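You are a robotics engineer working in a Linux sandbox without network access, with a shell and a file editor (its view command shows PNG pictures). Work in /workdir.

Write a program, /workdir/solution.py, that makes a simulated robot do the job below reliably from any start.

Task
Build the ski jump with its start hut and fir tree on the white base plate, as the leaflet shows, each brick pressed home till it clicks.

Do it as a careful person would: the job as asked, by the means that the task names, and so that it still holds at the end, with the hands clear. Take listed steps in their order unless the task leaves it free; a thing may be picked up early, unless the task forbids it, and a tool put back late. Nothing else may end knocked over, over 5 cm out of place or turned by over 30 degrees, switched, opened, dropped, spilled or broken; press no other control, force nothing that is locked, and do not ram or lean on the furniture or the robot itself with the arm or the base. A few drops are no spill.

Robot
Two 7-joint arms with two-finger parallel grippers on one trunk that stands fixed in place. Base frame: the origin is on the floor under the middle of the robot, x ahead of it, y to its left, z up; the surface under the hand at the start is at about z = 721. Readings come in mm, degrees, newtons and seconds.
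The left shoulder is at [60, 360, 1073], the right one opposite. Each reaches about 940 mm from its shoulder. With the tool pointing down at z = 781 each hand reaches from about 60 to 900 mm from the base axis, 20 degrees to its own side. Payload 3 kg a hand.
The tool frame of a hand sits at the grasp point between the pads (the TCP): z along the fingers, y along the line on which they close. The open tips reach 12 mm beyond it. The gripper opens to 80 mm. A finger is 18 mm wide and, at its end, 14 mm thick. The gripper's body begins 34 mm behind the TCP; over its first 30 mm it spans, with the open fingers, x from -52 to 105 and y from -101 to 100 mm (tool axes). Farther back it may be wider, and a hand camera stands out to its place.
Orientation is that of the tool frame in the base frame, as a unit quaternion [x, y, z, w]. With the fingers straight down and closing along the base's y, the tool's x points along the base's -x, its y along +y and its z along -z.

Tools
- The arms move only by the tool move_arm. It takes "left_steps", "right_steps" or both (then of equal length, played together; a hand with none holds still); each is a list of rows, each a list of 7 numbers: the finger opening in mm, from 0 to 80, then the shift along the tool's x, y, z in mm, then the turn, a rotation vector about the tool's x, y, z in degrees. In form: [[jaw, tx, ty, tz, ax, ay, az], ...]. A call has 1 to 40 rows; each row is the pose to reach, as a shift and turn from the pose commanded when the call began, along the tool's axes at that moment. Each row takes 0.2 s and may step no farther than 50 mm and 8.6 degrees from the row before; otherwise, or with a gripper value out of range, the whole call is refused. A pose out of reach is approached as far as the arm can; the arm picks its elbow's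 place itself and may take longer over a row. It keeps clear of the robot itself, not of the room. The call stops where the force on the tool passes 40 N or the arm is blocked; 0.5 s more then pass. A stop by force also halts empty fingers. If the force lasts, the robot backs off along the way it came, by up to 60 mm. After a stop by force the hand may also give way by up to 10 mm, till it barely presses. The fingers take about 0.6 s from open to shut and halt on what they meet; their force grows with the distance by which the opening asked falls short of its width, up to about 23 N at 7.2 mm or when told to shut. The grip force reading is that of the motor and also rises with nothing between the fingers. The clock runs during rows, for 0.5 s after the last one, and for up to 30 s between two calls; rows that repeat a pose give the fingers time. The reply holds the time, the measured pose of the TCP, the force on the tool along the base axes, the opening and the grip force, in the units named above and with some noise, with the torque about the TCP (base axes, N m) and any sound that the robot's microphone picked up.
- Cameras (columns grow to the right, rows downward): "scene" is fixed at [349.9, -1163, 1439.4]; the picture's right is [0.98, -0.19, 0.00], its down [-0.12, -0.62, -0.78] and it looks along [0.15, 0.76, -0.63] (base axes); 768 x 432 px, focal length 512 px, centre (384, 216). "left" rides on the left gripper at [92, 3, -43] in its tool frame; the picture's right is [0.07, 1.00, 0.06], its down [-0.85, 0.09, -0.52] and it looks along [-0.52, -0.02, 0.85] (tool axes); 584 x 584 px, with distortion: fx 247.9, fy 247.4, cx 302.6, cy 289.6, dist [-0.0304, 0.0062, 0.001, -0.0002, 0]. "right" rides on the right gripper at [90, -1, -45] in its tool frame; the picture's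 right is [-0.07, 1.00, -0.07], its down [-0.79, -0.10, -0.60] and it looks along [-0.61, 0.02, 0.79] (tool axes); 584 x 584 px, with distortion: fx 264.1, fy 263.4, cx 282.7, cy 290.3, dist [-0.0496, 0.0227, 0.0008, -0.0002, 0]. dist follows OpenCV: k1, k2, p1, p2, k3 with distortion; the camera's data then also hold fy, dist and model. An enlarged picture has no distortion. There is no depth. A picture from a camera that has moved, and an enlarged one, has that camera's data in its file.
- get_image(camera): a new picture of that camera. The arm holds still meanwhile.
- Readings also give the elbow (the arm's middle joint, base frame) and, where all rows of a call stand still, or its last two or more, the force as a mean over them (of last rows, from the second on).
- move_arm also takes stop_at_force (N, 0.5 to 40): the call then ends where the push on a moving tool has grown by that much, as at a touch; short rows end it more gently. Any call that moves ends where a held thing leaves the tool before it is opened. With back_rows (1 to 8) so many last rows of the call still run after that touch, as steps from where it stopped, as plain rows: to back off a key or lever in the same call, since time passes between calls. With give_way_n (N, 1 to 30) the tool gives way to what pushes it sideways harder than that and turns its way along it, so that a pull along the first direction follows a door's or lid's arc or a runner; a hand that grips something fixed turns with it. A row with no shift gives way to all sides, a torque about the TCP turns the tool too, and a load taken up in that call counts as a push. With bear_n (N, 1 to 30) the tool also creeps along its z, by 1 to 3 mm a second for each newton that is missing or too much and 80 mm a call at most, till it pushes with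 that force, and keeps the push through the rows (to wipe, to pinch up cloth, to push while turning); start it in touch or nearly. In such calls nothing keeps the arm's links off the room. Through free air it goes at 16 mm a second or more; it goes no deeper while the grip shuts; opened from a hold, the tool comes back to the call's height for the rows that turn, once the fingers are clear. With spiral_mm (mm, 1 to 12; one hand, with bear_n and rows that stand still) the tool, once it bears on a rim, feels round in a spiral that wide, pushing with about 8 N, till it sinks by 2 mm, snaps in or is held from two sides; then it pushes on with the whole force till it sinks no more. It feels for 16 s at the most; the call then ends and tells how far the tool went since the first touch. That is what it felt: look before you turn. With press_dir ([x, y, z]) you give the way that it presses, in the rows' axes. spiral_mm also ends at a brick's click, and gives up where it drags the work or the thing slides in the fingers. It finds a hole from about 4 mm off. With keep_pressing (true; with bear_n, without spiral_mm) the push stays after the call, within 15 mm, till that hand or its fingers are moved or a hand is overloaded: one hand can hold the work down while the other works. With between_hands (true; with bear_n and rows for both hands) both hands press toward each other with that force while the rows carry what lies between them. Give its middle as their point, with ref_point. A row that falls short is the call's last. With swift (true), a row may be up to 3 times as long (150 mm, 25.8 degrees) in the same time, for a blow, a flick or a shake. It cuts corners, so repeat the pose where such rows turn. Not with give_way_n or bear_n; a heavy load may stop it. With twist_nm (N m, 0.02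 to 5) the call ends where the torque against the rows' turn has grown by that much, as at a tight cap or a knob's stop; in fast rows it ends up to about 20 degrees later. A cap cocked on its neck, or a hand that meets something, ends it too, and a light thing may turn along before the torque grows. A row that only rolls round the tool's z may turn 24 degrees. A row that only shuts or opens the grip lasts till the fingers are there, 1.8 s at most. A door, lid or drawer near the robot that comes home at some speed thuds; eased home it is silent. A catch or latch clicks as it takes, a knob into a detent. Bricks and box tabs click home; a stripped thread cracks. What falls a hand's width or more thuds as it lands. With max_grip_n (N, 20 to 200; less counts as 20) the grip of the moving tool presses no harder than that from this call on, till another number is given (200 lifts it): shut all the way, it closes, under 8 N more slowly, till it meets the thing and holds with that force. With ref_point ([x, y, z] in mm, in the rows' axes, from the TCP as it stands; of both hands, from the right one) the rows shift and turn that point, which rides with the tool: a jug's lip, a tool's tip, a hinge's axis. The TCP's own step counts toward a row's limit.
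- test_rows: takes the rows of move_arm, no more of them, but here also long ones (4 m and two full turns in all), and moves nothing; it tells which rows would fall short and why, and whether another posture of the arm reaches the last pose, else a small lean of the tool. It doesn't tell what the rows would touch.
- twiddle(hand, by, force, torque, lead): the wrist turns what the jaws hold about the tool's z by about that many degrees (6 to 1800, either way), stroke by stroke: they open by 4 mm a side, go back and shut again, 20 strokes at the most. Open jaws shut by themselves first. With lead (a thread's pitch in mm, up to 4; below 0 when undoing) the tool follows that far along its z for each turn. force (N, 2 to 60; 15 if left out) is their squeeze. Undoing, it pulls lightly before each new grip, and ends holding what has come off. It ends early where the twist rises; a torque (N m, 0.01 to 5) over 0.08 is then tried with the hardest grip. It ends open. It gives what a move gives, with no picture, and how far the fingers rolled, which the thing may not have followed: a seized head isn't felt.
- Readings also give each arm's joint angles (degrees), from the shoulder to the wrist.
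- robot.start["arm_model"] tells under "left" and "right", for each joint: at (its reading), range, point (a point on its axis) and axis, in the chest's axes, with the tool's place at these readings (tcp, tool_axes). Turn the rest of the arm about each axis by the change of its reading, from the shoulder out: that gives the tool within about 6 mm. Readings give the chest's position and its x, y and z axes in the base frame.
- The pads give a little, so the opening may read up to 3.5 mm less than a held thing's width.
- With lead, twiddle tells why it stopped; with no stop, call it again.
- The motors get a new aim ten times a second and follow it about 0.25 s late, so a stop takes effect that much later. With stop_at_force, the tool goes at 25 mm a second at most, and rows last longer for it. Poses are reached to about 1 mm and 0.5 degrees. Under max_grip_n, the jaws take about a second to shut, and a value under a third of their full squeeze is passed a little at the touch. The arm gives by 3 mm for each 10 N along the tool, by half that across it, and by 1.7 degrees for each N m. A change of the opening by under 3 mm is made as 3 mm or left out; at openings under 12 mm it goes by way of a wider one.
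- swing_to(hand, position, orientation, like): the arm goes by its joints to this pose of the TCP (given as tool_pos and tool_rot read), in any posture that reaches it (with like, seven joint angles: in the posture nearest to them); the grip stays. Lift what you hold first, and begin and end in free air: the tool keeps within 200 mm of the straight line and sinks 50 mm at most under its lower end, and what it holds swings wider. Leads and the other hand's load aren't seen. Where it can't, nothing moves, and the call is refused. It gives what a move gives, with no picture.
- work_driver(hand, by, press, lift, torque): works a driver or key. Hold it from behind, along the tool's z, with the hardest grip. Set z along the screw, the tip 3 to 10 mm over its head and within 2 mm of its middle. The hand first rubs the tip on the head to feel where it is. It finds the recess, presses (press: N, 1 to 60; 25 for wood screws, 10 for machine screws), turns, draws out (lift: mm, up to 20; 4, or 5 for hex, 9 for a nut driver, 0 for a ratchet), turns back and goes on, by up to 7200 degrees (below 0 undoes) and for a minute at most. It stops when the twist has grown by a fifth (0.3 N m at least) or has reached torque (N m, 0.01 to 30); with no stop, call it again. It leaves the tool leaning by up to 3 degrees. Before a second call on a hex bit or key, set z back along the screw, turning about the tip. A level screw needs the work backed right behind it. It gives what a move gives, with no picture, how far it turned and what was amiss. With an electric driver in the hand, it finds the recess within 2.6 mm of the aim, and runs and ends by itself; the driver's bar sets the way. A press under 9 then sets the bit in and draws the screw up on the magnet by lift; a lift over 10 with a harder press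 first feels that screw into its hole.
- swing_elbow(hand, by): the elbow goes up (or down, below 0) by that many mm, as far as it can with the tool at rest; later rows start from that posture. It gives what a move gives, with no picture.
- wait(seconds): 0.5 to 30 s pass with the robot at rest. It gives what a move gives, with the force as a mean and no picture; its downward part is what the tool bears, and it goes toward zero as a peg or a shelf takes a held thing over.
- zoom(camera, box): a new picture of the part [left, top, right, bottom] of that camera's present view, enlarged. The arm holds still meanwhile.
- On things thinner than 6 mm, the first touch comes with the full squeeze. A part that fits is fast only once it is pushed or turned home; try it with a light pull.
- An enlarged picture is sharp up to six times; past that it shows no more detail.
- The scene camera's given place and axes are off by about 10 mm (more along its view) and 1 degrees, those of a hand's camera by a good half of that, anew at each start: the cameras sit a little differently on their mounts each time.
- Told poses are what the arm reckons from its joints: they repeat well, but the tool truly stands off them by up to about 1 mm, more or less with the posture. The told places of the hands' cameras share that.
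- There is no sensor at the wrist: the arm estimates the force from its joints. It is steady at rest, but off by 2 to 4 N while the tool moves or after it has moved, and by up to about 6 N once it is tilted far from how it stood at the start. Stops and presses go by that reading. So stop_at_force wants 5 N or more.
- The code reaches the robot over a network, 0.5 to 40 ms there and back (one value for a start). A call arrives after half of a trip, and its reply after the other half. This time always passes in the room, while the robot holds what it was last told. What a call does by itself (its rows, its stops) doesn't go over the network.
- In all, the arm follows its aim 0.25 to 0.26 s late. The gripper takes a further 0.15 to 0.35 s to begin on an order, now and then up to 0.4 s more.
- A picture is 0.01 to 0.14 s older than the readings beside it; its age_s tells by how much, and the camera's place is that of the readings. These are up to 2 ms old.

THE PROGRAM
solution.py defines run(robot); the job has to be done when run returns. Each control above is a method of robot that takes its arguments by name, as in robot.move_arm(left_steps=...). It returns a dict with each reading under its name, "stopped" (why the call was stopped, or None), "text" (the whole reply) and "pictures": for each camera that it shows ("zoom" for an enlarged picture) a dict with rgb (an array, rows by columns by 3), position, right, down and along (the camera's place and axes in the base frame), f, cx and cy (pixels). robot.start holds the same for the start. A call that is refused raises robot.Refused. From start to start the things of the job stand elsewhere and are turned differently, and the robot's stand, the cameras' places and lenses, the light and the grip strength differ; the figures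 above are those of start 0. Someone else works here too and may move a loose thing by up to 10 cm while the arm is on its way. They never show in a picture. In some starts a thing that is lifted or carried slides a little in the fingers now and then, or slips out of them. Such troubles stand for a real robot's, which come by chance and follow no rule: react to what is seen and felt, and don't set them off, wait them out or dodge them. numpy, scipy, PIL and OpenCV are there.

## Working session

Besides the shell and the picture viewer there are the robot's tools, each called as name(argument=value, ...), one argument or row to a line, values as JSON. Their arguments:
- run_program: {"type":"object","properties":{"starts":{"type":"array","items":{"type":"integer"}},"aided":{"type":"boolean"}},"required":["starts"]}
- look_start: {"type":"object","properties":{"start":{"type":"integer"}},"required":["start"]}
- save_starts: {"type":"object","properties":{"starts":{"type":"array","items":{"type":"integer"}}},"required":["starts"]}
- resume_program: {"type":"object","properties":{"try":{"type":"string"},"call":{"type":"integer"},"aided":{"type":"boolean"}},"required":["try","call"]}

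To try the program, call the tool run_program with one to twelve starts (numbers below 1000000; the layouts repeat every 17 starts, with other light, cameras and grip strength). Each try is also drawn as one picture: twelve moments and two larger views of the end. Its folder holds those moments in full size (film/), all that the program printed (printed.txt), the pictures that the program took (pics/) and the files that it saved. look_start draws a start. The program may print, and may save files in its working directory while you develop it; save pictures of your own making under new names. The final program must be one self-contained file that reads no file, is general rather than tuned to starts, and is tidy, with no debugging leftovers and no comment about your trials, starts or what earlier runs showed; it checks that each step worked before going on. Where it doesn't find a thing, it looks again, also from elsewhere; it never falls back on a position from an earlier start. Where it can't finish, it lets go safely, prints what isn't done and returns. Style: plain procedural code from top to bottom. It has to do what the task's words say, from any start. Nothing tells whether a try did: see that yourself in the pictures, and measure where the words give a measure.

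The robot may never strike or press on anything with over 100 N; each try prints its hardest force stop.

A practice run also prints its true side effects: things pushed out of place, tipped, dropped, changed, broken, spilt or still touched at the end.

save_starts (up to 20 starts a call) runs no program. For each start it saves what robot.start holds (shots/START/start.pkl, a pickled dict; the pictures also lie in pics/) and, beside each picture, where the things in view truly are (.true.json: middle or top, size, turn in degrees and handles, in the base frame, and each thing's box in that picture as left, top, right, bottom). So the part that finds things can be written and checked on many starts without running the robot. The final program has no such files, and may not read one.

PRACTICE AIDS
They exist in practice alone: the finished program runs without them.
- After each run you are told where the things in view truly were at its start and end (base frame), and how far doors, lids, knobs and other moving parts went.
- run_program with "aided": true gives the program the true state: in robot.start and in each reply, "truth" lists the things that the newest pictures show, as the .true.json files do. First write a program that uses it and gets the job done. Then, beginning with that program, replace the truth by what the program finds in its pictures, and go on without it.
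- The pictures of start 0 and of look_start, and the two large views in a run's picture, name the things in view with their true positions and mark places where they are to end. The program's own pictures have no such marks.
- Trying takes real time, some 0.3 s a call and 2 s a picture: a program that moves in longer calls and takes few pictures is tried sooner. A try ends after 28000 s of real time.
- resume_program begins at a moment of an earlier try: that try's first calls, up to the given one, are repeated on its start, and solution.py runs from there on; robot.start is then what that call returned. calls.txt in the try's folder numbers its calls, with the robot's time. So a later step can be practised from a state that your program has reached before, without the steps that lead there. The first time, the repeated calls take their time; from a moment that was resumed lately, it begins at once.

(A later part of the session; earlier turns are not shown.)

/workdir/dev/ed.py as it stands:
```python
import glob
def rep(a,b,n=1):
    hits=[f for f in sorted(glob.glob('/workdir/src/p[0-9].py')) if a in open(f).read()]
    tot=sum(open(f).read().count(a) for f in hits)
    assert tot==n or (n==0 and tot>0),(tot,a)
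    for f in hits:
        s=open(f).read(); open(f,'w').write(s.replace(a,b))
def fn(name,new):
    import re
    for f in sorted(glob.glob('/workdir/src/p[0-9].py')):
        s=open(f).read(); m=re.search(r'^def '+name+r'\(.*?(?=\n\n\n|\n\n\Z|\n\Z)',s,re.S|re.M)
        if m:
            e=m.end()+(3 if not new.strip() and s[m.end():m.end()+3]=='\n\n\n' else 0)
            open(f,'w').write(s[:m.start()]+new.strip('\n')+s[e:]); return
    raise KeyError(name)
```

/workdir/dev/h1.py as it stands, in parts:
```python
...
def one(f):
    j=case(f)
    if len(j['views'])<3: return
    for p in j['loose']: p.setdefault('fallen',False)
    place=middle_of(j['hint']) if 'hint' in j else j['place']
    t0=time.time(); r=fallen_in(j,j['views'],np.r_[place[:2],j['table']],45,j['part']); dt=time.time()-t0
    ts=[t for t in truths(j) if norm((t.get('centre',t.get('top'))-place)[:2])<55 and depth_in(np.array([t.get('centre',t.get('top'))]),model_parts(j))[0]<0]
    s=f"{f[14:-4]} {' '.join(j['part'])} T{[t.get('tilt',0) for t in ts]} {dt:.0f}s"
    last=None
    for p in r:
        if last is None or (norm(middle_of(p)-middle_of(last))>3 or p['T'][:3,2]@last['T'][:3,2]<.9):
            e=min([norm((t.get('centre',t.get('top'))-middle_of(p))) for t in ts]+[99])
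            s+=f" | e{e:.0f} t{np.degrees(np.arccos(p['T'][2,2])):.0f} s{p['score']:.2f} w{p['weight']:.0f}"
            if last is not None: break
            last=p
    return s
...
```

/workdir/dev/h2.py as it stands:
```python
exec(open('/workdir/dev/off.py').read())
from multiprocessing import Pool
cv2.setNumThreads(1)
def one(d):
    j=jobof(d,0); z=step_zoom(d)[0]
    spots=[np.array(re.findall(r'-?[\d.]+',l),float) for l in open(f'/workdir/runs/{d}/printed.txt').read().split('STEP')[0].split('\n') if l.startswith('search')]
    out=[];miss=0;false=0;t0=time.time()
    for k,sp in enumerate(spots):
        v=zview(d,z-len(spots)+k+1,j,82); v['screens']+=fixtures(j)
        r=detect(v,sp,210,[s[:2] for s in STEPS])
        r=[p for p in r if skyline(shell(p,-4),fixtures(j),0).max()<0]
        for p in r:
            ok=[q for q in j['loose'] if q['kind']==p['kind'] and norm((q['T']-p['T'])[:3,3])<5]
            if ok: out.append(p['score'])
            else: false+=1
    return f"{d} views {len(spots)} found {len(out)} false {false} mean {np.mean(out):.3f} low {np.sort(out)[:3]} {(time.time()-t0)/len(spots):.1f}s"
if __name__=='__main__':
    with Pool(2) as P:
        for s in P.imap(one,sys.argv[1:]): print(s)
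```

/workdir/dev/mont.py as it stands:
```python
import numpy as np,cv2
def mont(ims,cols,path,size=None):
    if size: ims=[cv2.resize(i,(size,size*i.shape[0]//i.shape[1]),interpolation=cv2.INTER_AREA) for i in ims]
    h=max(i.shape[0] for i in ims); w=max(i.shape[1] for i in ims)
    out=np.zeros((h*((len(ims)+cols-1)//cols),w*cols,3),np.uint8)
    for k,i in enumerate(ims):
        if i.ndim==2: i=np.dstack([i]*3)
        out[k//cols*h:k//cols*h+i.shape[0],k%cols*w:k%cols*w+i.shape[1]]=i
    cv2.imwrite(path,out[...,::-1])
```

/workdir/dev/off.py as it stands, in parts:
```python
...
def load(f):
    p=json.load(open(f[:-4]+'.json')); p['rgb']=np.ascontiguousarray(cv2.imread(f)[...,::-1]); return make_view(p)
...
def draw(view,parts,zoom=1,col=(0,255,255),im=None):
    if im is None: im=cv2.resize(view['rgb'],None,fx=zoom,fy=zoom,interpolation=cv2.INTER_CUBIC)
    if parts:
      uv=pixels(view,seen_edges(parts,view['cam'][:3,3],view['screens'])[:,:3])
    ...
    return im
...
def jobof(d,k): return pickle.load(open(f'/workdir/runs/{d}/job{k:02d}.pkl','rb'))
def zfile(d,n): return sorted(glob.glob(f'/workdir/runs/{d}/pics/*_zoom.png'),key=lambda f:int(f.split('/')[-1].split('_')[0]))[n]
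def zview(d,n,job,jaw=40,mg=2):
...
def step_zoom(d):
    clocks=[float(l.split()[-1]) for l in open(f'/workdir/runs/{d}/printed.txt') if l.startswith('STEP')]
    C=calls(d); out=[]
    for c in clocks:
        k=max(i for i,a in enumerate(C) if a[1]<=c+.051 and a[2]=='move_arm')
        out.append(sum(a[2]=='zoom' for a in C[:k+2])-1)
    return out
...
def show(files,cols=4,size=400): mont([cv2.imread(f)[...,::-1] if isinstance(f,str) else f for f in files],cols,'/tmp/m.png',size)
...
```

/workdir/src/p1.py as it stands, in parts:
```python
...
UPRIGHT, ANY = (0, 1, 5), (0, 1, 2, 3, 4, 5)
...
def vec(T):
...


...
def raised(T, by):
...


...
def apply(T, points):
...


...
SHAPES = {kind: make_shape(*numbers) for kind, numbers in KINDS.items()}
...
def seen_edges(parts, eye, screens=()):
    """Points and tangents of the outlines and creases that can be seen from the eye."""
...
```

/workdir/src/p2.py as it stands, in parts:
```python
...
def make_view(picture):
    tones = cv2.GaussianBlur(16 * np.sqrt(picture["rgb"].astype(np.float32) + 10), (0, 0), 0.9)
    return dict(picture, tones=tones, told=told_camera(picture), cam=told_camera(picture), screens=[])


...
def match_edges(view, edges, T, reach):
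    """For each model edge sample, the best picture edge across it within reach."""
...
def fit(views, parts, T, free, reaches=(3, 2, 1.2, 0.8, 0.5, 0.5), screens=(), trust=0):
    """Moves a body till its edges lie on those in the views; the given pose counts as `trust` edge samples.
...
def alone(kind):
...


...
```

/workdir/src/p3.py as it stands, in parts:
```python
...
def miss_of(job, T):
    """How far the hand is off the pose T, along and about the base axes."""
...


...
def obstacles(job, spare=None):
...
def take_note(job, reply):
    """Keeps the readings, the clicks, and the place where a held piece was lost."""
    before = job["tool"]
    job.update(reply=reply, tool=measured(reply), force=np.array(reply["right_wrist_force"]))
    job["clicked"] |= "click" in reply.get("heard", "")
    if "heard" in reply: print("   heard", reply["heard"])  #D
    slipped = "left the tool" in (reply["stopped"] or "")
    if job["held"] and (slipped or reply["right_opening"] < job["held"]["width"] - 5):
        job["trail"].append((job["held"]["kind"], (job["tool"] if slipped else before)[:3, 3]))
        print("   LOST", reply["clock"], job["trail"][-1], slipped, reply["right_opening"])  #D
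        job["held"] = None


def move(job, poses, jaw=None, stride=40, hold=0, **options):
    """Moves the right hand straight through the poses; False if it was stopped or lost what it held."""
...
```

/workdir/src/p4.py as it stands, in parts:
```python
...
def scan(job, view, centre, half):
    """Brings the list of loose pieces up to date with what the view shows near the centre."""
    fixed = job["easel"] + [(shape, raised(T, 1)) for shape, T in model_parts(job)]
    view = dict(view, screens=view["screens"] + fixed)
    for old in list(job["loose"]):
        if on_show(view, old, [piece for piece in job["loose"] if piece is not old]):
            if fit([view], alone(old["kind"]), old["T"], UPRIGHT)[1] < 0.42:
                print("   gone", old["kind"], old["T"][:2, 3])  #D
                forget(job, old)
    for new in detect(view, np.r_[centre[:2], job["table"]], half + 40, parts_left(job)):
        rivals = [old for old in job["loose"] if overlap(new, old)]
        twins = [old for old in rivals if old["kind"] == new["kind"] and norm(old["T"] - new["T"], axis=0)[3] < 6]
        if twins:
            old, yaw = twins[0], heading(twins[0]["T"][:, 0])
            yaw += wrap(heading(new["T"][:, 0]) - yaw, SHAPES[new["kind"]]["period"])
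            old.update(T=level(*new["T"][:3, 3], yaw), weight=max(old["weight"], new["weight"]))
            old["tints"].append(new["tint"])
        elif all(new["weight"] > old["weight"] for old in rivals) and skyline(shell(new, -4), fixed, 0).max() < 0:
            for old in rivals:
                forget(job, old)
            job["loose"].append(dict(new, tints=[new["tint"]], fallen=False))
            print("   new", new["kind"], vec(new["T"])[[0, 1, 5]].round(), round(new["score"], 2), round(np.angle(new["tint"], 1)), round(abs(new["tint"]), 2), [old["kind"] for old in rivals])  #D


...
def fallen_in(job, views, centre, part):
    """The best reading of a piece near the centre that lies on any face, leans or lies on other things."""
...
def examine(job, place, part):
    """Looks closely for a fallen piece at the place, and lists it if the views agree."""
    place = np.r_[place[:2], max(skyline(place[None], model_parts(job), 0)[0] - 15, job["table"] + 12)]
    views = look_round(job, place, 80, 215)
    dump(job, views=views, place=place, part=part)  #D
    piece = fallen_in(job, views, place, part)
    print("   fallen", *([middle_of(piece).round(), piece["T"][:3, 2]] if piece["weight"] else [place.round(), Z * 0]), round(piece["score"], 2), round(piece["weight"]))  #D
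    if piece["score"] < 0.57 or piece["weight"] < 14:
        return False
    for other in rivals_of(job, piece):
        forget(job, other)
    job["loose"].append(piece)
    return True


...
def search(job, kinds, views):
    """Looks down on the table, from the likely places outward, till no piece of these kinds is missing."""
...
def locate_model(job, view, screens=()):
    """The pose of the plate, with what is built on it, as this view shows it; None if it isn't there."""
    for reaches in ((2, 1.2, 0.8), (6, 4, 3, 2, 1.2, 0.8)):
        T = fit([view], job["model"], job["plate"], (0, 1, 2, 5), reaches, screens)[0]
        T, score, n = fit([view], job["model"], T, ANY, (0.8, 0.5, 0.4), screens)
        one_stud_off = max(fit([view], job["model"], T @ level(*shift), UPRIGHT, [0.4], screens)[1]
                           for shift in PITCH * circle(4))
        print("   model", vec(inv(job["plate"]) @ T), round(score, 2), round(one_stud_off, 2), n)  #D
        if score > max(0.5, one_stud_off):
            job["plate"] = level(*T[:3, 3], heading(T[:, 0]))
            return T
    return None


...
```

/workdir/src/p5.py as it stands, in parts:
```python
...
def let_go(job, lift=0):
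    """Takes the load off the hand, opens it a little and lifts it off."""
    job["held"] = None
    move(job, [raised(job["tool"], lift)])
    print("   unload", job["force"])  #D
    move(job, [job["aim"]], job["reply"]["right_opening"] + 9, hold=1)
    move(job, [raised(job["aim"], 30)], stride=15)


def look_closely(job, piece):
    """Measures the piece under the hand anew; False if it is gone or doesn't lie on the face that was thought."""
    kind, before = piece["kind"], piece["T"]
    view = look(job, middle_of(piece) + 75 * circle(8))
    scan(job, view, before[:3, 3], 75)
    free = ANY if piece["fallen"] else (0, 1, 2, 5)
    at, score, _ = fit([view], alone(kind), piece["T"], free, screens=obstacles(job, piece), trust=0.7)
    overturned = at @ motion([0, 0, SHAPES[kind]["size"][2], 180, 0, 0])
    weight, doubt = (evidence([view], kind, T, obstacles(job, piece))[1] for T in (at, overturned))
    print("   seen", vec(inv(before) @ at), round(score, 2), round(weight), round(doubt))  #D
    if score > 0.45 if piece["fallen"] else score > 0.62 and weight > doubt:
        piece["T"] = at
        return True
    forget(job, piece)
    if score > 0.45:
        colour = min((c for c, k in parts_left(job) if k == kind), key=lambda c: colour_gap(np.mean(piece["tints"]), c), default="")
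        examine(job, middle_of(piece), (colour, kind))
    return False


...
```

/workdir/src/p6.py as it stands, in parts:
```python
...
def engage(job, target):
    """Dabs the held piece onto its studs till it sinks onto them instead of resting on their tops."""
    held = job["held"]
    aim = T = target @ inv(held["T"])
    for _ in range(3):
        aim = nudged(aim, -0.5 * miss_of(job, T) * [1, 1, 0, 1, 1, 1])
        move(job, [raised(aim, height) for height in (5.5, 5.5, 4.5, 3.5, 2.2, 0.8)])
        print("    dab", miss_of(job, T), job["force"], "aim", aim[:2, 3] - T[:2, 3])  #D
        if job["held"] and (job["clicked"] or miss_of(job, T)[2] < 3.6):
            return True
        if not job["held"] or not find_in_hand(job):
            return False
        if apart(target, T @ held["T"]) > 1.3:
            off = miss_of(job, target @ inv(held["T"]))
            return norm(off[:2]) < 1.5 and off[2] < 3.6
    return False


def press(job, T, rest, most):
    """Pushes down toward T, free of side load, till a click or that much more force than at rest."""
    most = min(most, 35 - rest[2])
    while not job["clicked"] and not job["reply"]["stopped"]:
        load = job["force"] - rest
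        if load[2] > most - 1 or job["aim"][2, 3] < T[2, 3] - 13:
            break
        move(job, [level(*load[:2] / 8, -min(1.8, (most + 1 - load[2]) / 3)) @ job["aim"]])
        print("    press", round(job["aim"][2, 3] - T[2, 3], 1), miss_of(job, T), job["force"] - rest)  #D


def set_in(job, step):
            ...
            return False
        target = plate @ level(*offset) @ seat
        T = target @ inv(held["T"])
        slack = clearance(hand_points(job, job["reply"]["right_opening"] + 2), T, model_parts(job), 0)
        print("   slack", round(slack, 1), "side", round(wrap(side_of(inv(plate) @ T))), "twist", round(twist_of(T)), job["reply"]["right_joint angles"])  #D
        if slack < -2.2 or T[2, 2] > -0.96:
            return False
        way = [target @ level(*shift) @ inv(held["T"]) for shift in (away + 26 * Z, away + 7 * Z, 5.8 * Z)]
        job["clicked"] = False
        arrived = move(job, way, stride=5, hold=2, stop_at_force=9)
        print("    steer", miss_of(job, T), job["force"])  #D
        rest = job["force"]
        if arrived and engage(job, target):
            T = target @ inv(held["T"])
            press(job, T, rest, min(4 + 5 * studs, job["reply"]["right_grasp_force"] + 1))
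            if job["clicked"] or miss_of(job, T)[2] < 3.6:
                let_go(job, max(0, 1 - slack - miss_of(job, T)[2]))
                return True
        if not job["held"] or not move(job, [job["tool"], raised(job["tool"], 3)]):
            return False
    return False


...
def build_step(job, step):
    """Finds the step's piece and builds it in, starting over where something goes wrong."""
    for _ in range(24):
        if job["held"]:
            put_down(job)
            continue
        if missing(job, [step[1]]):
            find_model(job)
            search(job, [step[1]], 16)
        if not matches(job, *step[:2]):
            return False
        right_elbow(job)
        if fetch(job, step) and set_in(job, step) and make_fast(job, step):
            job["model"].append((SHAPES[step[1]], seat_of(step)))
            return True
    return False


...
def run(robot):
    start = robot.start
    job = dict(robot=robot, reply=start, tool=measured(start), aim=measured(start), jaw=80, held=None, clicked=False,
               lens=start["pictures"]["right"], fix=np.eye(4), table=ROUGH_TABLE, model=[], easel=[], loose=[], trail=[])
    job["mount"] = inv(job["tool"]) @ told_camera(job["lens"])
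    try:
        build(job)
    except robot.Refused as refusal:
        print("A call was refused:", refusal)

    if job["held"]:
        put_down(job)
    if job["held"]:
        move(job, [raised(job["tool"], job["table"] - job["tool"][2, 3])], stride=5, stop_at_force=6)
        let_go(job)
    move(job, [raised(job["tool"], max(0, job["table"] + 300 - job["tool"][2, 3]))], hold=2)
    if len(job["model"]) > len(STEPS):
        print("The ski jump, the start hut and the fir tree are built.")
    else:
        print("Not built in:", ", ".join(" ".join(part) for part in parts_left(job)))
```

View /tmp/m.png

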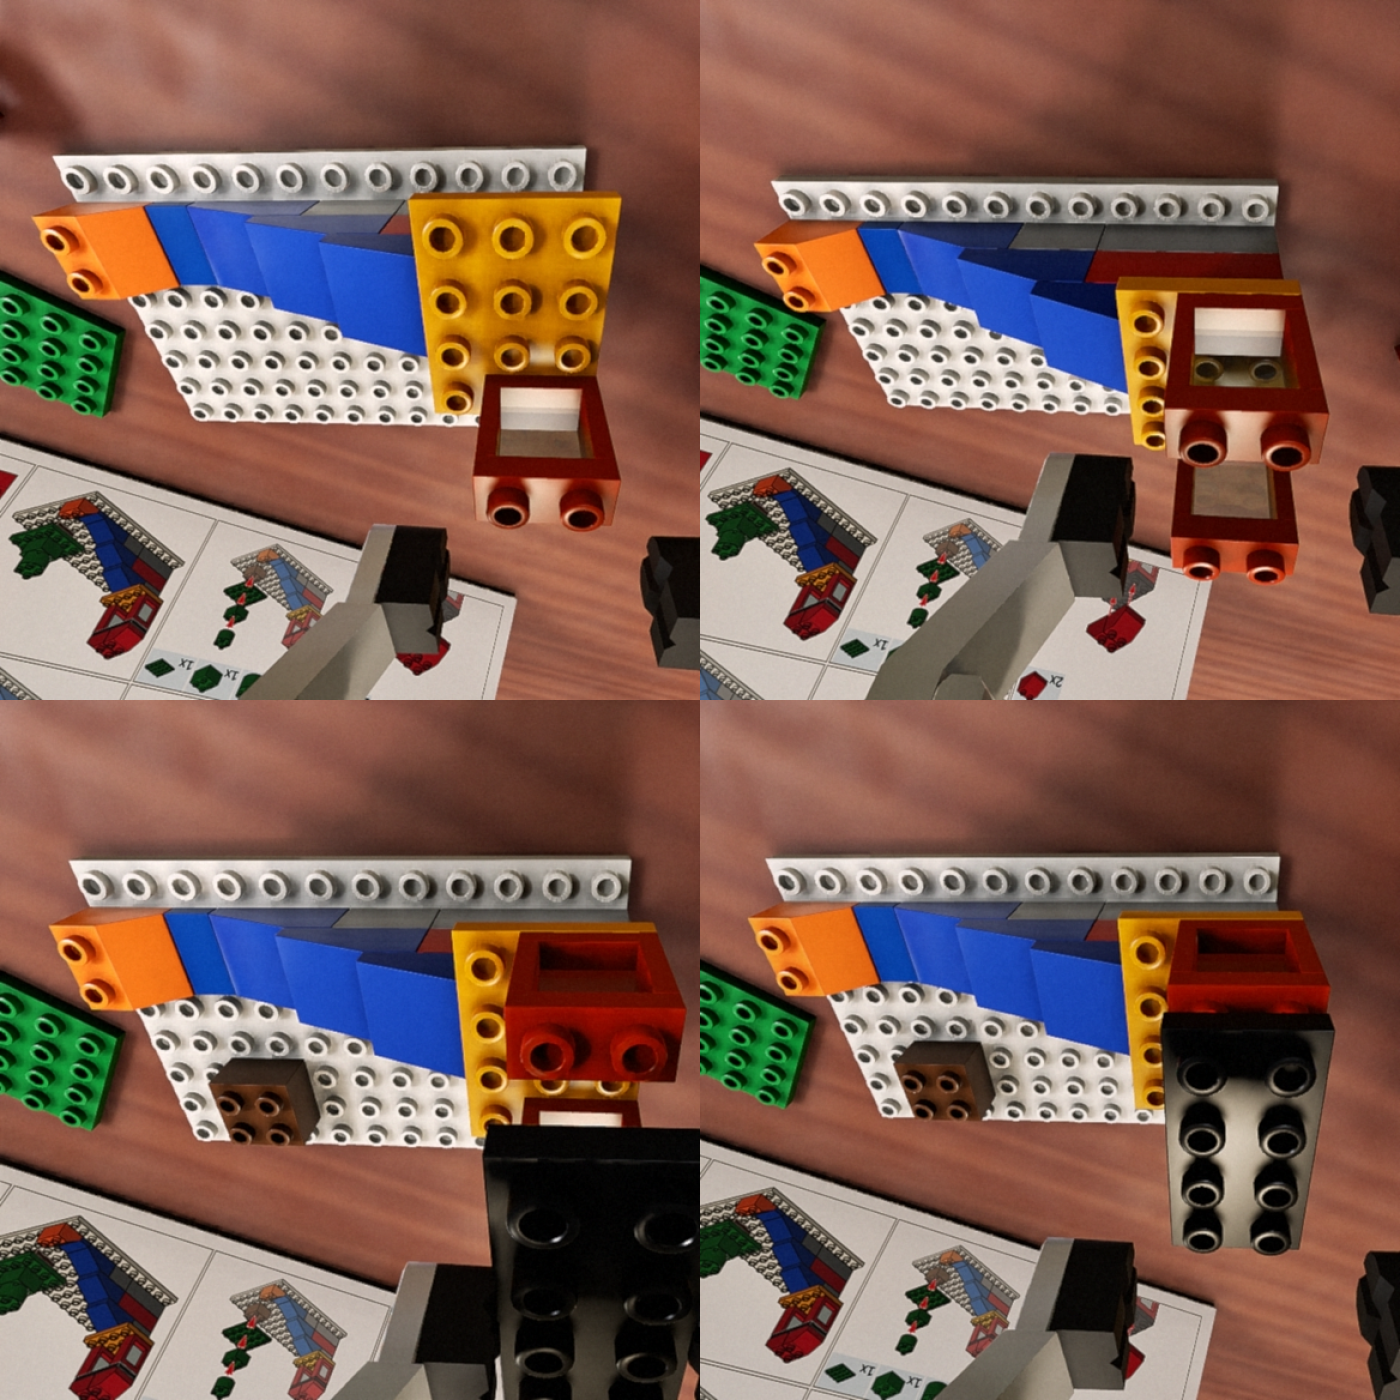

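```bash
cd /workdir && cat > /tmp/a.py <<'E'
exec(open('/workdir/dev/off.py').read())
d='022_start10'; z=step_zoom(d); j=jobof(d,16)
v=zview(d,z[16]+1,j,79); p=[p for p in j['loose'] if p['kind']=='4x4 plate'][0]
T,s,n=fit([v],alone(p['kind']),p['T'],(0,1,2,5)); print(s,n); T2,s,n=fit([v],alone(p['kind']),T,ANY); print(s,n,vec(inv(T)@T2))
j15=jobof(d,15); w=zview(d,z[15]-1,j15,43); T3,s,n=fit([w],j15['model'],j15['plate'],ANY); print(s,n,vec(inv(j15['plate'])@T3))
show([draw(v,[(SHAPES[p['kind']],T)],2),draw(w,[(s,T3@a) for s,a in j15['model']],2)],2,800)
for d in ['022_start%d'%k for k in (7,10,11,12,13,14)]:
    v=load(zfile(d,step_zoom(d)[16]+1)); t=v['tones']; g=norm(t[:,2:]-t[:,:-2],axis=2)/2
    print(d,np.percentile(g,[25,50,90,97,99.5]),v['rgb'].mean())
E
python /tmp/a.py; grep -h calibrated runs/022*/printed.txt
```

```text
0.5549196897841507 520
0.5684649746824595 522 [ 0.18  0.03  0.17 -0.11 -0.42 -0.06]
0.45716045035892844 276 [-1.77 -1.81  0.13 -0.15  0.11 -0.09]
022_start7 [ 0.65  1.08  2.88  7.95 29.86] 85.09766138112217
022_start10 [ 0.33  0.6   2.09  7.73 27.06] 102.00401009413899
022_start11 [ 0.31  0.61  3.71 17.46 47.16] 129.7010666869957
calibrated [  -3.34   -3.87   -2.53   -0.2    -0.08   -0.41  676.69 -219.71  717.19  -43.43] [0.29 0.66 1.87 0.47 1.04 0.34 0.38] [0.15 0.15 0.15 0.05 0.03 0.06]
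calibrated [   5.35   -0.56    3.26   -0.84   -0.56   -0.37  622.46 -359.09  716.04  -28.04] [0.86 1.44 1.92 0.34 1.02 0.61 0.6  0.9 ] [0.16 0.19 0.09 0.05 0.03 0.04]
calibrated [  -0.49    1.84   -0.13    0.01    0.15   -0.12  654.46 -306.35  715.58  -22.71] [0.22 0.32 0.96 0.57 0.33 0.19] [0.16 0.09 0.23 0.04 0.06 0.04]
calibrated [  -3.48   -2.64   -8.18   -0.39   -0.22    0.19  609.12 -372.8   714.77  -63.37] [0.36 0.59 1.49 0.24 0.22 0.33] [0.15 0.1  0.16 0.07 0.04 0.06]
calibrated [  -3.26   -4.49    3.14   -0.12    1.04    0.12  599.59 -369.8   723.24  -59.42] [0.49 0.38 0.97 0.25 0.2  0.39] [0.2  0.14 0.14 0.06 0.07 0.05]
calibrated [  -1.52   -3.34   -0.82    0.39   -0.02   -0.08  677.85 -286.46  717.83  -64.26] [0.39 0.2  1.16 0.17 0.12 0.21] [0.12 0.18 0.12 0.05 0.03 0.04]Traceback (most recent call last):
  File "/tmp/a.py", line 8, in <module>
    v=load(zfile(d,step_zoom(d)[16]+1)); t=v['tones']; g=norm(t[:,2:]-t[:,:-2],axis=2)/2
                   ~~~~~~~~~~~~^^^^
IndexError: list index out of range
```

View /tmp/m.png

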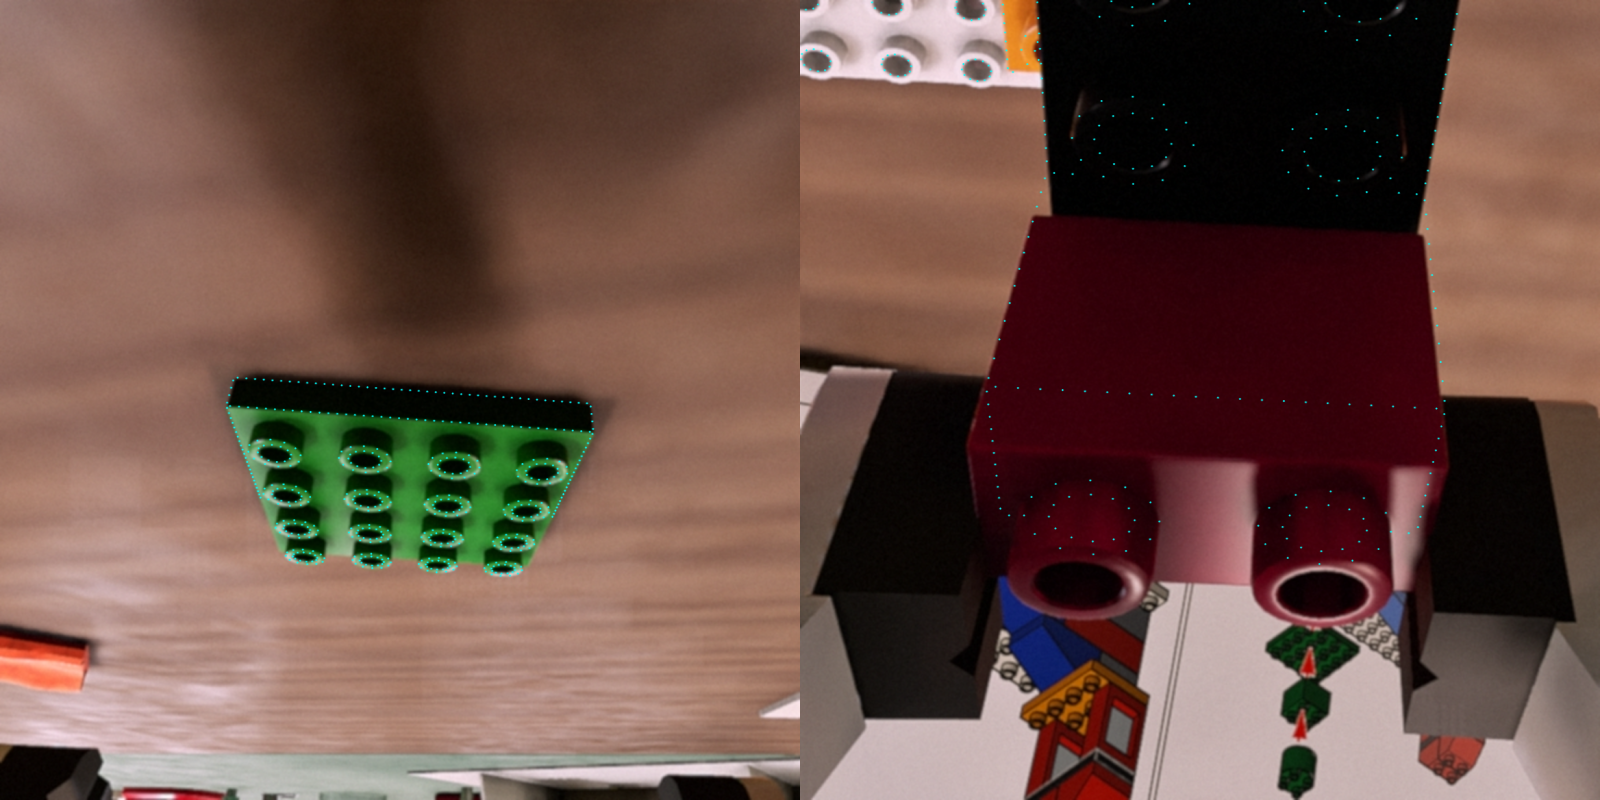

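```bash
cd /workdir && export OMP_NUM_THREADS=1; cat > dev/h3.py <<'E'
exec(open('/workdir/dev/off.py').read())
def cases(d):
    z=step_zoom(d); t=open(f'/workdir/runs/{d}/printed.txt').read().split('\nSTEP ')[1:]
    for k,s in enumerate(t):
        m=re.search(r'take (.*?) \[([^\]]*)\]',s)
        if not m or 'search' in s[:m.start()] or 'gone' in s[:s.find('seen')]: continue
        j=jobof(d,k); at=np.array(m[2].split(),float)
        p=min(j['loose'],key=lambda p:norm(p['T'][:3,3]-at[:3]))
        yield k,j,p,zview(d,z[k]+1,j,50)
def retone(v,sig,sharp=0):
    t=16*np.sqrt(v['rgb'].astype(np.float32)+10); a=cv2.GaussianBlur(t,(0,0),sig)
    return dict(v,tones=a+sharp*(a-cv2.GaussianBlur(a,(0,0),1.5)))
if __name__=='__main__':
  for d in sys.argv[1:]:
    R=[];N=[]
    for k,j,p,v in cases(d):
        t=v['tones']; g=norm(t[:,2:]-t[:,:-2],axis=2)/2; N.append(np.percentile(g,[15,50]))
        T,s,n=fit([v],alone(p['kind']),p['T'],(0,1,2,5),screens=obstacles(j,p))
        e=seen_edges(alone(p['kind']),apply(inv(T),v['cam'][:3,3])); st=match_edges(v,e,T,.5)[2]
        R.append([s,(st>0).mean(),st[st>0].mean()]+[fit([retone(v,*a)],alone(p['kind']),p['T'],(0,1,2,5),screens=obstacles(j,p))[1] for a in ((.5,0),(.9,1),(.7,1.5))])
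    print(d,np.median(N,0),'mean',np.mean(R,0),'min',np.min(R,0))
E
python dev/h3.py 022_start{7,10,11,12,13,14} 021_start{0,2,5} 019_start4
```

```text
022_start7 [0.48 1.08] mean [0.85 0.98 0.95 0.88 0.87 0.89] min [0.7  0.92 0.9  0.73 0.72 0.74]
022_start10 [0.28 0.66] mean [0.75 0.97 0.94 0.77 0.77 0.79] min [0.55 0.89 0.89 0.59 0.61 0.64]
022_start11 [0.2  0.55] mean [0.81 0.98 0.95 0.84 0.84 0.85] min [0.69 0.93 0.92 0.74 0.72 0.75]
022_start12 [0.35 0.81] mean [0.8  0.97 0.95 0.83 0.82 0.84] min [0.62 0.92 0.86 0.68 0.66 0.7 ]
022_start13 [0.33 0.75] mean [0.85 0.98 0.95 0.88 0.87 0.89] min [0.57 0.88 0.72 0.59 0.58 0.6 ]
022_start14 [0.3 0.7] mean [0.86 0.99 0.95 0.89 0.88 0.9 ] min [0.76 0.95 0.92 0.79 0.8  0.82]
021_start0 [0.22 0.57] mean [0.89 0.99 0.96 0.91 0.9  0.92] min [0.85 0.99 0.94 0.88 0.87 0.88]
021_start2 [0.21 0.5 ] mean [0.85 0.99 0.95 0.88 0.87 0.89] min [0.75 0.99 0.92 0.8  0.8  0.83]
021_start5 [0.51 1.15] mean [0.81 0.98 0.94 0.84 0.84 0.86] min [0.76 0.93 0.91 0.8  0.8  0.8 ]
019_start4 [0.31 0.71] mean [0.85 0.99 0.96 0.88 0.87 0.89] min [0.72 0.96 0.91 0.78 0.75 0.78]
```

```bash
cd /workdir && export OMP_NUM_THREADS=1; cat > /tmp/a.py <<'E'
__name__='x'
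exec(open('/workdir/dev/h3.py').read())
def tone(v,f,sig,sharp=0,pre=0):
    r=v['rgb'].astype(np.float32)
    if pre: r=np.clip(cv2.GaussianBlur(r,(0,0),.7)*(1+pre)-pre*cv2.GaussianBlur(r,(0,0),1.6),0,400)
    t=f(r); a=cv2.GaussianBlur(t,(0,0),sig)
    return dict(v,tones=a+sharp*(a-cv2.GaussianBlur(a,(0,0),1.5)))
sq=lambda r:16*np.sqrt(r+10); li=lambda r:r; mid=lambda r:22*np.sqrt(r+60)
V=[(sq,.9),(li,.9),(mid,.9),(lambda r:r**1.5/14,.9),(sq,.6),(mid,.6),(sq,.7,1.5),(mid,.7,1.5),(sq,.5,0,1)]
for d in sys.argv[1:]:
    R=[];Zs=[]
    for k,j,p,v in cases(d):
        F=[fit([tone(v,*a)],alone(p['kind']),p['T'],(0,1,2,5),screens=obstacles(j,p)) for a in V]
        R.append([f[1] for f in F]); Zs.append([f[0][2,3]-j['table'] for f in F])
    print(d[-7:],np.mean(R,0),np.min(R,0),np.mean(Zs,0))
E
python /tmp/a.py 022_start{7,10,11,12} 021_start{0,5}
```

```text
_start7 [0.85 0.84 0.85 0.81 0.87 0.87 0.89 0.89 0.87] [0.7  0.69 0.7  0.49 0.72 0.72 0.74 0.74 0.73] [-0.11 -0.1  -0.1  -0.1  -0.13 -0.11 -0.14 -0.12 -0.12]
start10 [0.75 0.79 0.77 0.78 0.76 0.78 0.79 0.81 0.77] [0.55 0.61 0.6  0.46 0.58 0.62 0.64 0.68 0.62] [-0.84 -0.74 -0.77 -0.72 -0.86 -0.79 -0.88 -0.79 -0.85]
start11 [0.81 0.83 0.82 0.82 0.83 0.84 0.85 0.86 0.83] [0.69 0.63 0.66 0.51 0.72 0.7  0.75 0.73 0.72] [-0.52 -0.46 -0.47 -0.45 -0.54 -0.49 -0.53 -0.49 -0.53]
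start12 [0.8  0.81 0.8  0.79 0.82 0.83 0.84 0.85 0.82] [0.62 0.53 0.57 0.34 0.66 0.61 0.7  0.66 0.66] [-0.63 -0.61 -0.61 -0.18 -0.64 -0.62 -0.64 -0.61 -0.63]
_start0 [0.89 0.88 0.88 0.85 0.9  0.9  0.92 0.92 0.9 ] [0.85 0.84 0.85 0.78 0.88 0.87 0.88 0.87 0.87] [-0.12 -0.07 -0.09 -0.05 -0.14 -0.1  -0.15 -0.11 -0.14]
_start5 [0.81 0.82 0.81 0.78 0.84 0.84 0.86 0.86 0.84] [0.76 0.69 0.72 0.51 0.79 0.77 0.8  0.82 0.79] [-0.24 -0.23 -0.22 -0.23 -0.26 -0.24 -0.27 -0.25 -0.25]
```

```bash
cd /workdir && cat > /tmp/a.py <<'E'
import cv2,glob,numpy as np
R=[]
for f in glob.glob('/workdir/shots/*/pics/*right.png'):
    g=cv2.imread(f,0).astype(np.float32)
    m=lambda s:np.hypot(*np.gradient(cv2.GaussianBlur(g,(0,0),s)))
    a,b=m(.5),m(1.5); k=b>np.percentile(b,99.5)
    n=np.median(abs(cv2.Laplacian(g,cv2.CV_32F)))
    R.append((round(float(np.median(cv2.dilate(a,np.ones((3,3)))[k]/b[k])),2),f.split('/')[3],round(float(np.mean(np.minimum(abs(cv2.Laplacian(g,cv2.CV_32F)),3*n+1))),1),int(g.mean())))
print(' '.join(f"{b}:{a}/{c}/{d}" for a,b,c,d in sorted(R)))
E
python /tmp/a.py
```

```text
21:1.58/4.9/128 10:1.68/4.1/129 69:1.68/2.8/116 20:1.7/3.1/129 17:1.75/6.9/116 28:1.76/3.0/121 15:1.82/3.8/136 52:1.83/4.2/128 11:1.86/3.2/157 12:1.86/5.2/131 30:1.91/6.3/132 5:1.91/7.4/107 24:1.92/4.2/122 29:1.92/4.1/135 18:1.95/5.9/142 25:1.96/3.9/118 6:1.99/3.9/127 2:2.02/4.0/123 3:2.02/3.8/114 19:2.03/5.0/112 23:2.03/5.5/118 31:2.03/3.1/137 8:2.03/6.5/118 9:2.05/2.8/101 1:2.07/7.4/111 32:2.07/3.7/105 33:2.11/3.0/112 22:2.15/3.2/118 27:2.16/5.5/130 7:2.17/7.8/140 0:2.19/4.3/121 14:2.2/5.6/137 26:2.25/6.7/125 35:2.27/6.9/129 13:2.3/5.6/136 4:2.36/6.4/119 16:2.57/4.2/92
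```

```bash
cd /workdir && export OMP_NUM_THREADS=1; cat > /tmp/e.py <<'E'
exec(open('/workdir/dev/ed.py').read())
rep('''    tones = cv2.GaussianBlur(16 * np.sqrt(picture["rgb"].astype(np.float32) + 10), (0, 0), 0.9)
''','''    tones = cv2.GaussianBlur(15 * np.sqrt(picture["rgb"].astype(np.float32) + 40), (0, 0), 0.75)
    tones += 1.3 * (tones - cv2.GaussianBlur(tones, (0, 0), 1.5))
''')
E
python - <<'E'
s=open('/workdir/dev/h1.py').read()
s=s.replace("r=fallen_in(j,j['views'],np.r_[place[:2],j['table']],45,j['part'])","r=[p for p in [fallen_in(j,j['views'],place,j['part'])] if p['weight']]").replace("if len(j['views'])<3: return","if len(j['views'])<3 or 'wide' in j: return")
open('/workdir/dev/h1.py','w').write(s)
E
R="022_start7 022_start10 022_start12 021_start5 021_start6 018_start1"; python dev/h2.py $R; python /tmp/e.py; python dev/h2.py $R; python dev/h3.py 022_start{7,10,12,13} | cut -c1-90; python dev/h1.py '021*' 022_start10 2>&1| grep '|\|T\[[0-9]\|Error' | sed 's/_start/s/; s/job//' | awk '{printf "%s; ", $0}' | sed 's/021s.\///g'
```

```text
022_start7 views 19 found 52 false 1 mean 0.845 low [0.61 0.67 0.68] 1.1s
022_start10 views 8 found 32 false 0 mean 0.682 low [0.55 0.57 0.58] 1.2s
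022_start12 views 10 found 36 false 0 mean 0.805 low [0.6  0.66 0.67] 1.1s
021_start5 views 7 found 33 false 0 mean 0.792 low [0.63 0.67 0.69] 1.1s
021_start6 views 13 found 41 false 1 mean 0.807 low [0.62 0.66 0.68] 1.1s
018_start1 views 20 found 65 false 2 mean 0.817 low [0.58 0.64 0.66] 1.0s
022_start7 views 19 found 53 false 1 mean 0.899 low [0.77 0.78 0.79] 1.1s
022_start10 views 8 found 34 false 0 mean 0.739 low [0.59 0.63 0.64] 1.2s
022_start12 views 10 found 38 false 0 mean 0.855 low [0.63 0.72 0.74] 1.2s
021_start5 views 7 found 33 false 0 mean 0.847 low [0.68 0.73 0.74] 1.2s
021_start6 views 13 found 40 false 1 mean 0.865 low [0.69 0.74 0.78] 1.1s
018_start1 views 20 found 64 false 3 mean 0.872 low [0.72 0.73 0.76] 1.1s
022_start7 [0.88 1.86] mean [0.87 0.99 0.96 0.88 0.87 0.89] min [0.73 0.94 0.91 0.73 0.72 
022_start10 [0.47 0.99] mean [0.78 0.98 0.95 0.77 0.77 0.79] min [0.66 0.95 0.87 0.59 0.61
022_start12 [0.6  1.28] mean [0.83 0.98 0.95 0.83 0.82 0.84] min [0.62 0.9  0.83 0.68 0.66
022_start13 [0.56 1.19] mean [0.87 0.99 0.95 0.88 0.87 0.89] min [0.58 0.94 0.7  0.59 0.58
06_285 blue tile T[10] 3s | e1 t10 s0.89 w33; 06_304 blue tile T[] 3s | e99 t82 s0.58 w11; 06_323 blue tile T[10] 3s | e1 t10 s0.92 w34; 06_347 blue tile T[10] 3s | e1 t9 s0.86 w35; 04_243 grey 2x2 brick T[] 3s | e99 t180 s0.94 w90; 04_364 grey 2x2 brick T[90] 3s | e3 t90 s0.87 w60; 06_494 blue tile T[180] 3s | e1 t179 s0.94 w67; 06_546 blue tile T[90] 3s | e1 t92 s0.68 w25; 06_667 blue tile T[180] 3s | e1 t179 s0.92 w65; 06_712 blue tile T[90] 2s | e0 t92 s0.68 w26; 02_185 red 2x4 brick T[1] 5s | e3 t1 s0.83 w144; 05_318 blue 2x3 slope T[90] 5s | e2 t90 s0.73 w59; 06_425 blue tile T[180] 3s | e1 t179 s0.87 w65; 06_482 blue tile T[90] 2s | e1 t90 s0.80 w36; 07_599 blue 2x3 slope T[8] 6s |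 e3 t8 s0.85 w76; 11_784 red window T[90] 4s | e2 t90 s0.88 w73; 12_868 brown 2x2 brick T[0] 4s | e3 t1 s0.79 w77; 13_1024 black 2x4 plate T[] 12s | e99 t82 s0.46 w9; 13_1169 black 2x4 plate T[] 7s | e99 t78 s0.50 w23; 13_1192 black 2x4 plate T[] 12s | e99 t107 s0.43 w4; 13_1503 black 2x4 plate T[] 7s | e99 t78 s0.43 w9; 13_938 black 2x4 plate T[90] 9s | e2 t90 s0.74 w92; 13_962 black 2x4 plate T[90] 11s | e3 t90 s0.71 w61; 13_990 black 2x4 plate T[90] 13s | e2 t90 s0.72 w71; 01_168 grey 2x2 brick T[179] 3s | e3 t179 s0.86 w78; 022s10/10_430 red window T[] 3s | e99 t0 s0.86 w51; 022s10/11_473 red window T[] 4s | e99 t1 s0.80 w44; 022s10/12_518 brown 2x2 brick T[] 4s | e99 t0 s0.77 w67; 022s10/13_566 black 2x4 plate T[] 6s | e99 t0 s0.68 w90; 022s10/16_667 green 4x4 plate T[] 7s | e99 t0 s0.62 w114; 022s10/16_698 green round brick T[] 4s | e99 t0 s0.76 w54; 
```

```bash
cd /workdir && for r in 7 11 13 14; do dev/lg 022_start$r | awk '/STEP.*4x4/,/STEP.*2x2/' | grep 'press\|dab\|STOP\|heard\|shut' | sed 's/stopped in.*line//' | awk '/press/{printf "%s/%s/%s ",$2,$5,$NF; next} /dab/{printf "dab %s/%s ",$4,$10; next} {printf "%s | ", $0}' | cut -c1-600; echo; done; dev/lg 022_start10 | grep -B7 -A9 'no put down' | cut -c1-150
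```

```text
 shut 63.1 27.1 [-0.1 0.2 0.6] | dab 3.28/5.4] -1.0/3.08/7.3] -2.8/2.78/9.5] -4.6/0.28/8.6]  heard click |  STOP 647.9 stopped in row 1 (right hand): the force on the tool passed its limit at 40 N (the readings are from after the stop); the commanded pose is now the measured one [724.9 -308.3 756.1] [-0.8 -0.4 0.2] | -0.7/-0.72/-0.6] 

 shut 62.5 38.1 [1.4 1.4 -1.3] |  shut 62.5 37.7 [-0.2 0.5 1.2] | dab 4.08/5.7] dab 3.28/4.5] -1.0/2.97/7.7] -2.8/2.77/9.1]  heard click | -4.6/0.17/8.7] 

 shut 62.8 41.1 [0.3 -1.2 2.4] | dab 3.04/5.7] -1.0/2.84/7.2] -2.8/2.44/11.2] -4.6/0.54/9.7]  heard click | -6.4/-1.56/6.1]  STOP 574.9 stopped in row 1 (right hand): the force on the tool passed its limit at 40 N (the readings are from after the stop); the commanded pose is now the measured one [664.8 -409.1 752.1] [-0.4 -1.4 2 ] | 

 shut 62.6 42.0 [0.3 1 -1.3] |  shut 62.6 41.6 [-0.5 0.7 1 ] | dab 3.83/7.5] dab 3.03/5.5] -1.0/2.86/6.5] -2.8/2.46/] -4.6/0.46/10.9]  heard click | -6.4/-1.64/4.1]  STOP 583.4 stopped in row 1 (right hand): the force on the tool passed its limit at 40 N (the readings are from after the stop); the commanded pose is now the measured one [648.7 -412 760.7] [-0.5 0.4 1.5] | 

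 at [884 -576 788] off [0.2 0.4 0.1 0.2 0.3 0.1] tw -41 [-17 70 4 57 -1 26 -5]
 seen [-0.24 -0.11 -0.18 0 0 1.08] 0.64 36 -44
 down [-0.47 0.4 -0.17 -0.17 0.2 0.11] [-1 0.1 0.7]
 shut 30.6 39.0 [-0.6 0.1 3.2]
 at [479 -178 786] off [0.2 -0.2 -0.3 -0 0.2 0.2] tw -39 [9 28 13 155 2 -29 -13]
 put down [494.08 -168.97 717.19 -0 -0 -150 ] up 1.0 [-0.45 0 -0.89]
 at [480 -178 802] off [0.9 0.4 15.7 0 0.2 0.1] tw -39 [11 24 11 156 -1 -26 -9]
 no put down {'T': array([[-0.77, -0.5 , 0.39, 478.58],
 [-0.45, 0.87, 0.23, -177.92],
 [-0.45, 0 , -0.89, 734.03],
 [0 , 0 , 0 , 1 ]]), 'at': array([[-0.87, 0.5 , 0 , 494.08],
 [-0.5 , -0.87, -0 , -168.97],
 [-0 , 0 , 1 , 717.19],
 [0 , 0 , 0 , 1 ]]), 'cost': np.float64(9.000088014689286)}
 at [479 -178 786] off [0.3 0.4 -0.4 -0.2 0.3 -0 ] tw -9 [-16 30 23 150 -40 -17 -18]
 put down [487.53 -162.42 717.19 -0 -0 -120 ] up 1.0 [-0.45 0 -0.89]
 unload [-1.8 -0.4 -0.3]
```

```bash
cd /workdir && cat > /tmp/e.py <<'E'
exec(open('/workdir/dev/ed.py').read())
rep('''    """Keeps the readings, the clicks, and the place where a held piece was lost."""''','''    """Keeps the readings, the count of clicks still due, and the place where a held piece was lost."""''')
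rep('''    job["clicked"] |= "click" in reply.get("heard", "")
''','''    heard = reply.get("heard", "")
    job["due"] = max(0, job["due"] + heard.count("pop") - heard.count("click"))
''')
rep('held=None, clicked=False,','held=None, due=0,')
rep('''        if job["held"] and (job["clicked"] or miss_of(job, T)[2] < 3.6):''','''        if job["held"] and miss_of(job, T)[2] < 3.6:''')
rep('''till a click or that much more force than at rest."""''','''till all has clicked or the force is that much over the rest."""''')
rep('''    while not job["clicked"] and not job["reply"]["stopped"]:''','''    while (job["due"] or miss_of(job, T)[2] > 2) and not job["reply"]["stopped"]:''')
rep('''        job["clicked"] = False
''','')
rep('''            if job["clicked"] or miss_of(job, T)[2] < 3.6:''','''            if miss_of(job, T)[2] < 3.6:''')
rep('''    """Finds the step's piece and builds it in, starting over where something goes wrong."""
''','''    """Finds the step's piece and builds it in, starting over where something goes wrong."""
    job["due"] = 1
''')
rep('''    move(job, [raised(job["tool"], lift)])
''','''    move(job, [raised(job["aim"], miss_of(job, job["aim"])[2] + lift)])
''')
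rep('score > 0.62 and weight > doubt','score > 0.55 and weight > doubt')
rep('piece["score"] < 0.57 or piece["weight"] < 14','piece["score"] < 0.56 or piece["weight"] < 16')
rep('UPRIGHT)[1] < 0.42:','UPRIGHT)[1] < 0.38:')
rep('''    scan(job, view, before[:3, 3], 75)
''','''    scan(job, view, before[:3, 3], 75)
    if not any(other is piece for other in job["loose"]):
        return False
''')
rep('if score > max(0.5, one_stud_off):','if score > max(0.45, one_stud_off + 0.05):')
E
python /tmp/e.py; grep -n 'clicked' src/*.py; for r in 022_start{7,10,12,13}; do grep '  model' runs/$r/printed.txt | head -70 | awk '{printf "%s/%s ",$(NF-2),$(NF-1)}' | sed 's/0\.//g'; echo; done; grep -n -B4 -A2 ' 574.9 s' runs/022_start13/calls.txt
```

```text
src/p6.py:48:    """Pushes down toward T, free of side load, till all has clicked or the force is that much over the rest."""
src/p6.py:100:    """Presses on a piece's top with the shut fingers. Tells whether it clicked or is felt to be all the way down."""
src/p6.py:116:    home = job["clicked"] or abs(miss_of(job, T)[2] + 0.5) < 1.5
src/p6.py:138:    home = job["clicked"]
91/79 88/78 81/74 87/78 85/77 86/66 85/69 84/73 83/71 87/63 88/65 86/74 88/72 85/63 84/63 84/62 87/67 87/67 73/48 74/45 88/62 86/57 81/54 78/46 78/5 76/43 8/51 76/52 79/41 8/41 78/42 77/4 77/4 78/4 77/38 72/39 78/47 79/5 8/42 78/43 
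67/59 6/51 59/52 58/51 66/49 61/49 68/6 6/5 35/27 7/52 65/5 65/56 65/53 62/46 34/26 6/45 56/42 64/52 62/49 56/37 55/35 61/47 59/36 62/38 57/35 57/34 55/3 68/41 63/42 59/31 29/2 59/31 61/31 31/21 54/27 56/32 58/33 
76/64 66/59 8/69 74/65 66/54 6/49 72/67 71/61 79/56 72/56 77/66 77/61 76/54 38/29 77/54 77/63 35/32 76/61 62/39 38/28 61/39 79/55 38/28 77/44 72/45 69/41 64/38 63/35 73/46 38/31 69/47 66/35 66/32 6/33 6/32 61/33 61/33 6/32 61/33 58/33 6/33 59/33 6/33 59/32 59/33 6/33 59/32 59/32 58/32 59/32 61/32 6/33 61/33 61/33 6/32 59/32 6/33 6/32 59/33 6/33 58/33 58/32 59/33 58/32 6/33 61/33 58/34 59/33 6/33 59/34 
88/74 83/72 87/76 86/78 79/63 78/62 86/77 82/67 87/64 83/63 82/7 88/71 81/58 83/6 83/6 87/67 84/62 75/5 75/47 87/6 85/52 82/51 8/48 79/49 76/42 86/59 86/58 79/42 81/42 79/4 8/39 78/41 8/4 81/36 74/43 78/42 8/48 82/41 82/45 
448-448 572.0 s move_arm
449-449 572.7 s move_arm
450-450 573.4 s move_arm
451-451 574.1 s move_arm
452:452 574.9 s move_arm
453-453 576.0 s move_arm
454-454 576.9 s move_arm
```

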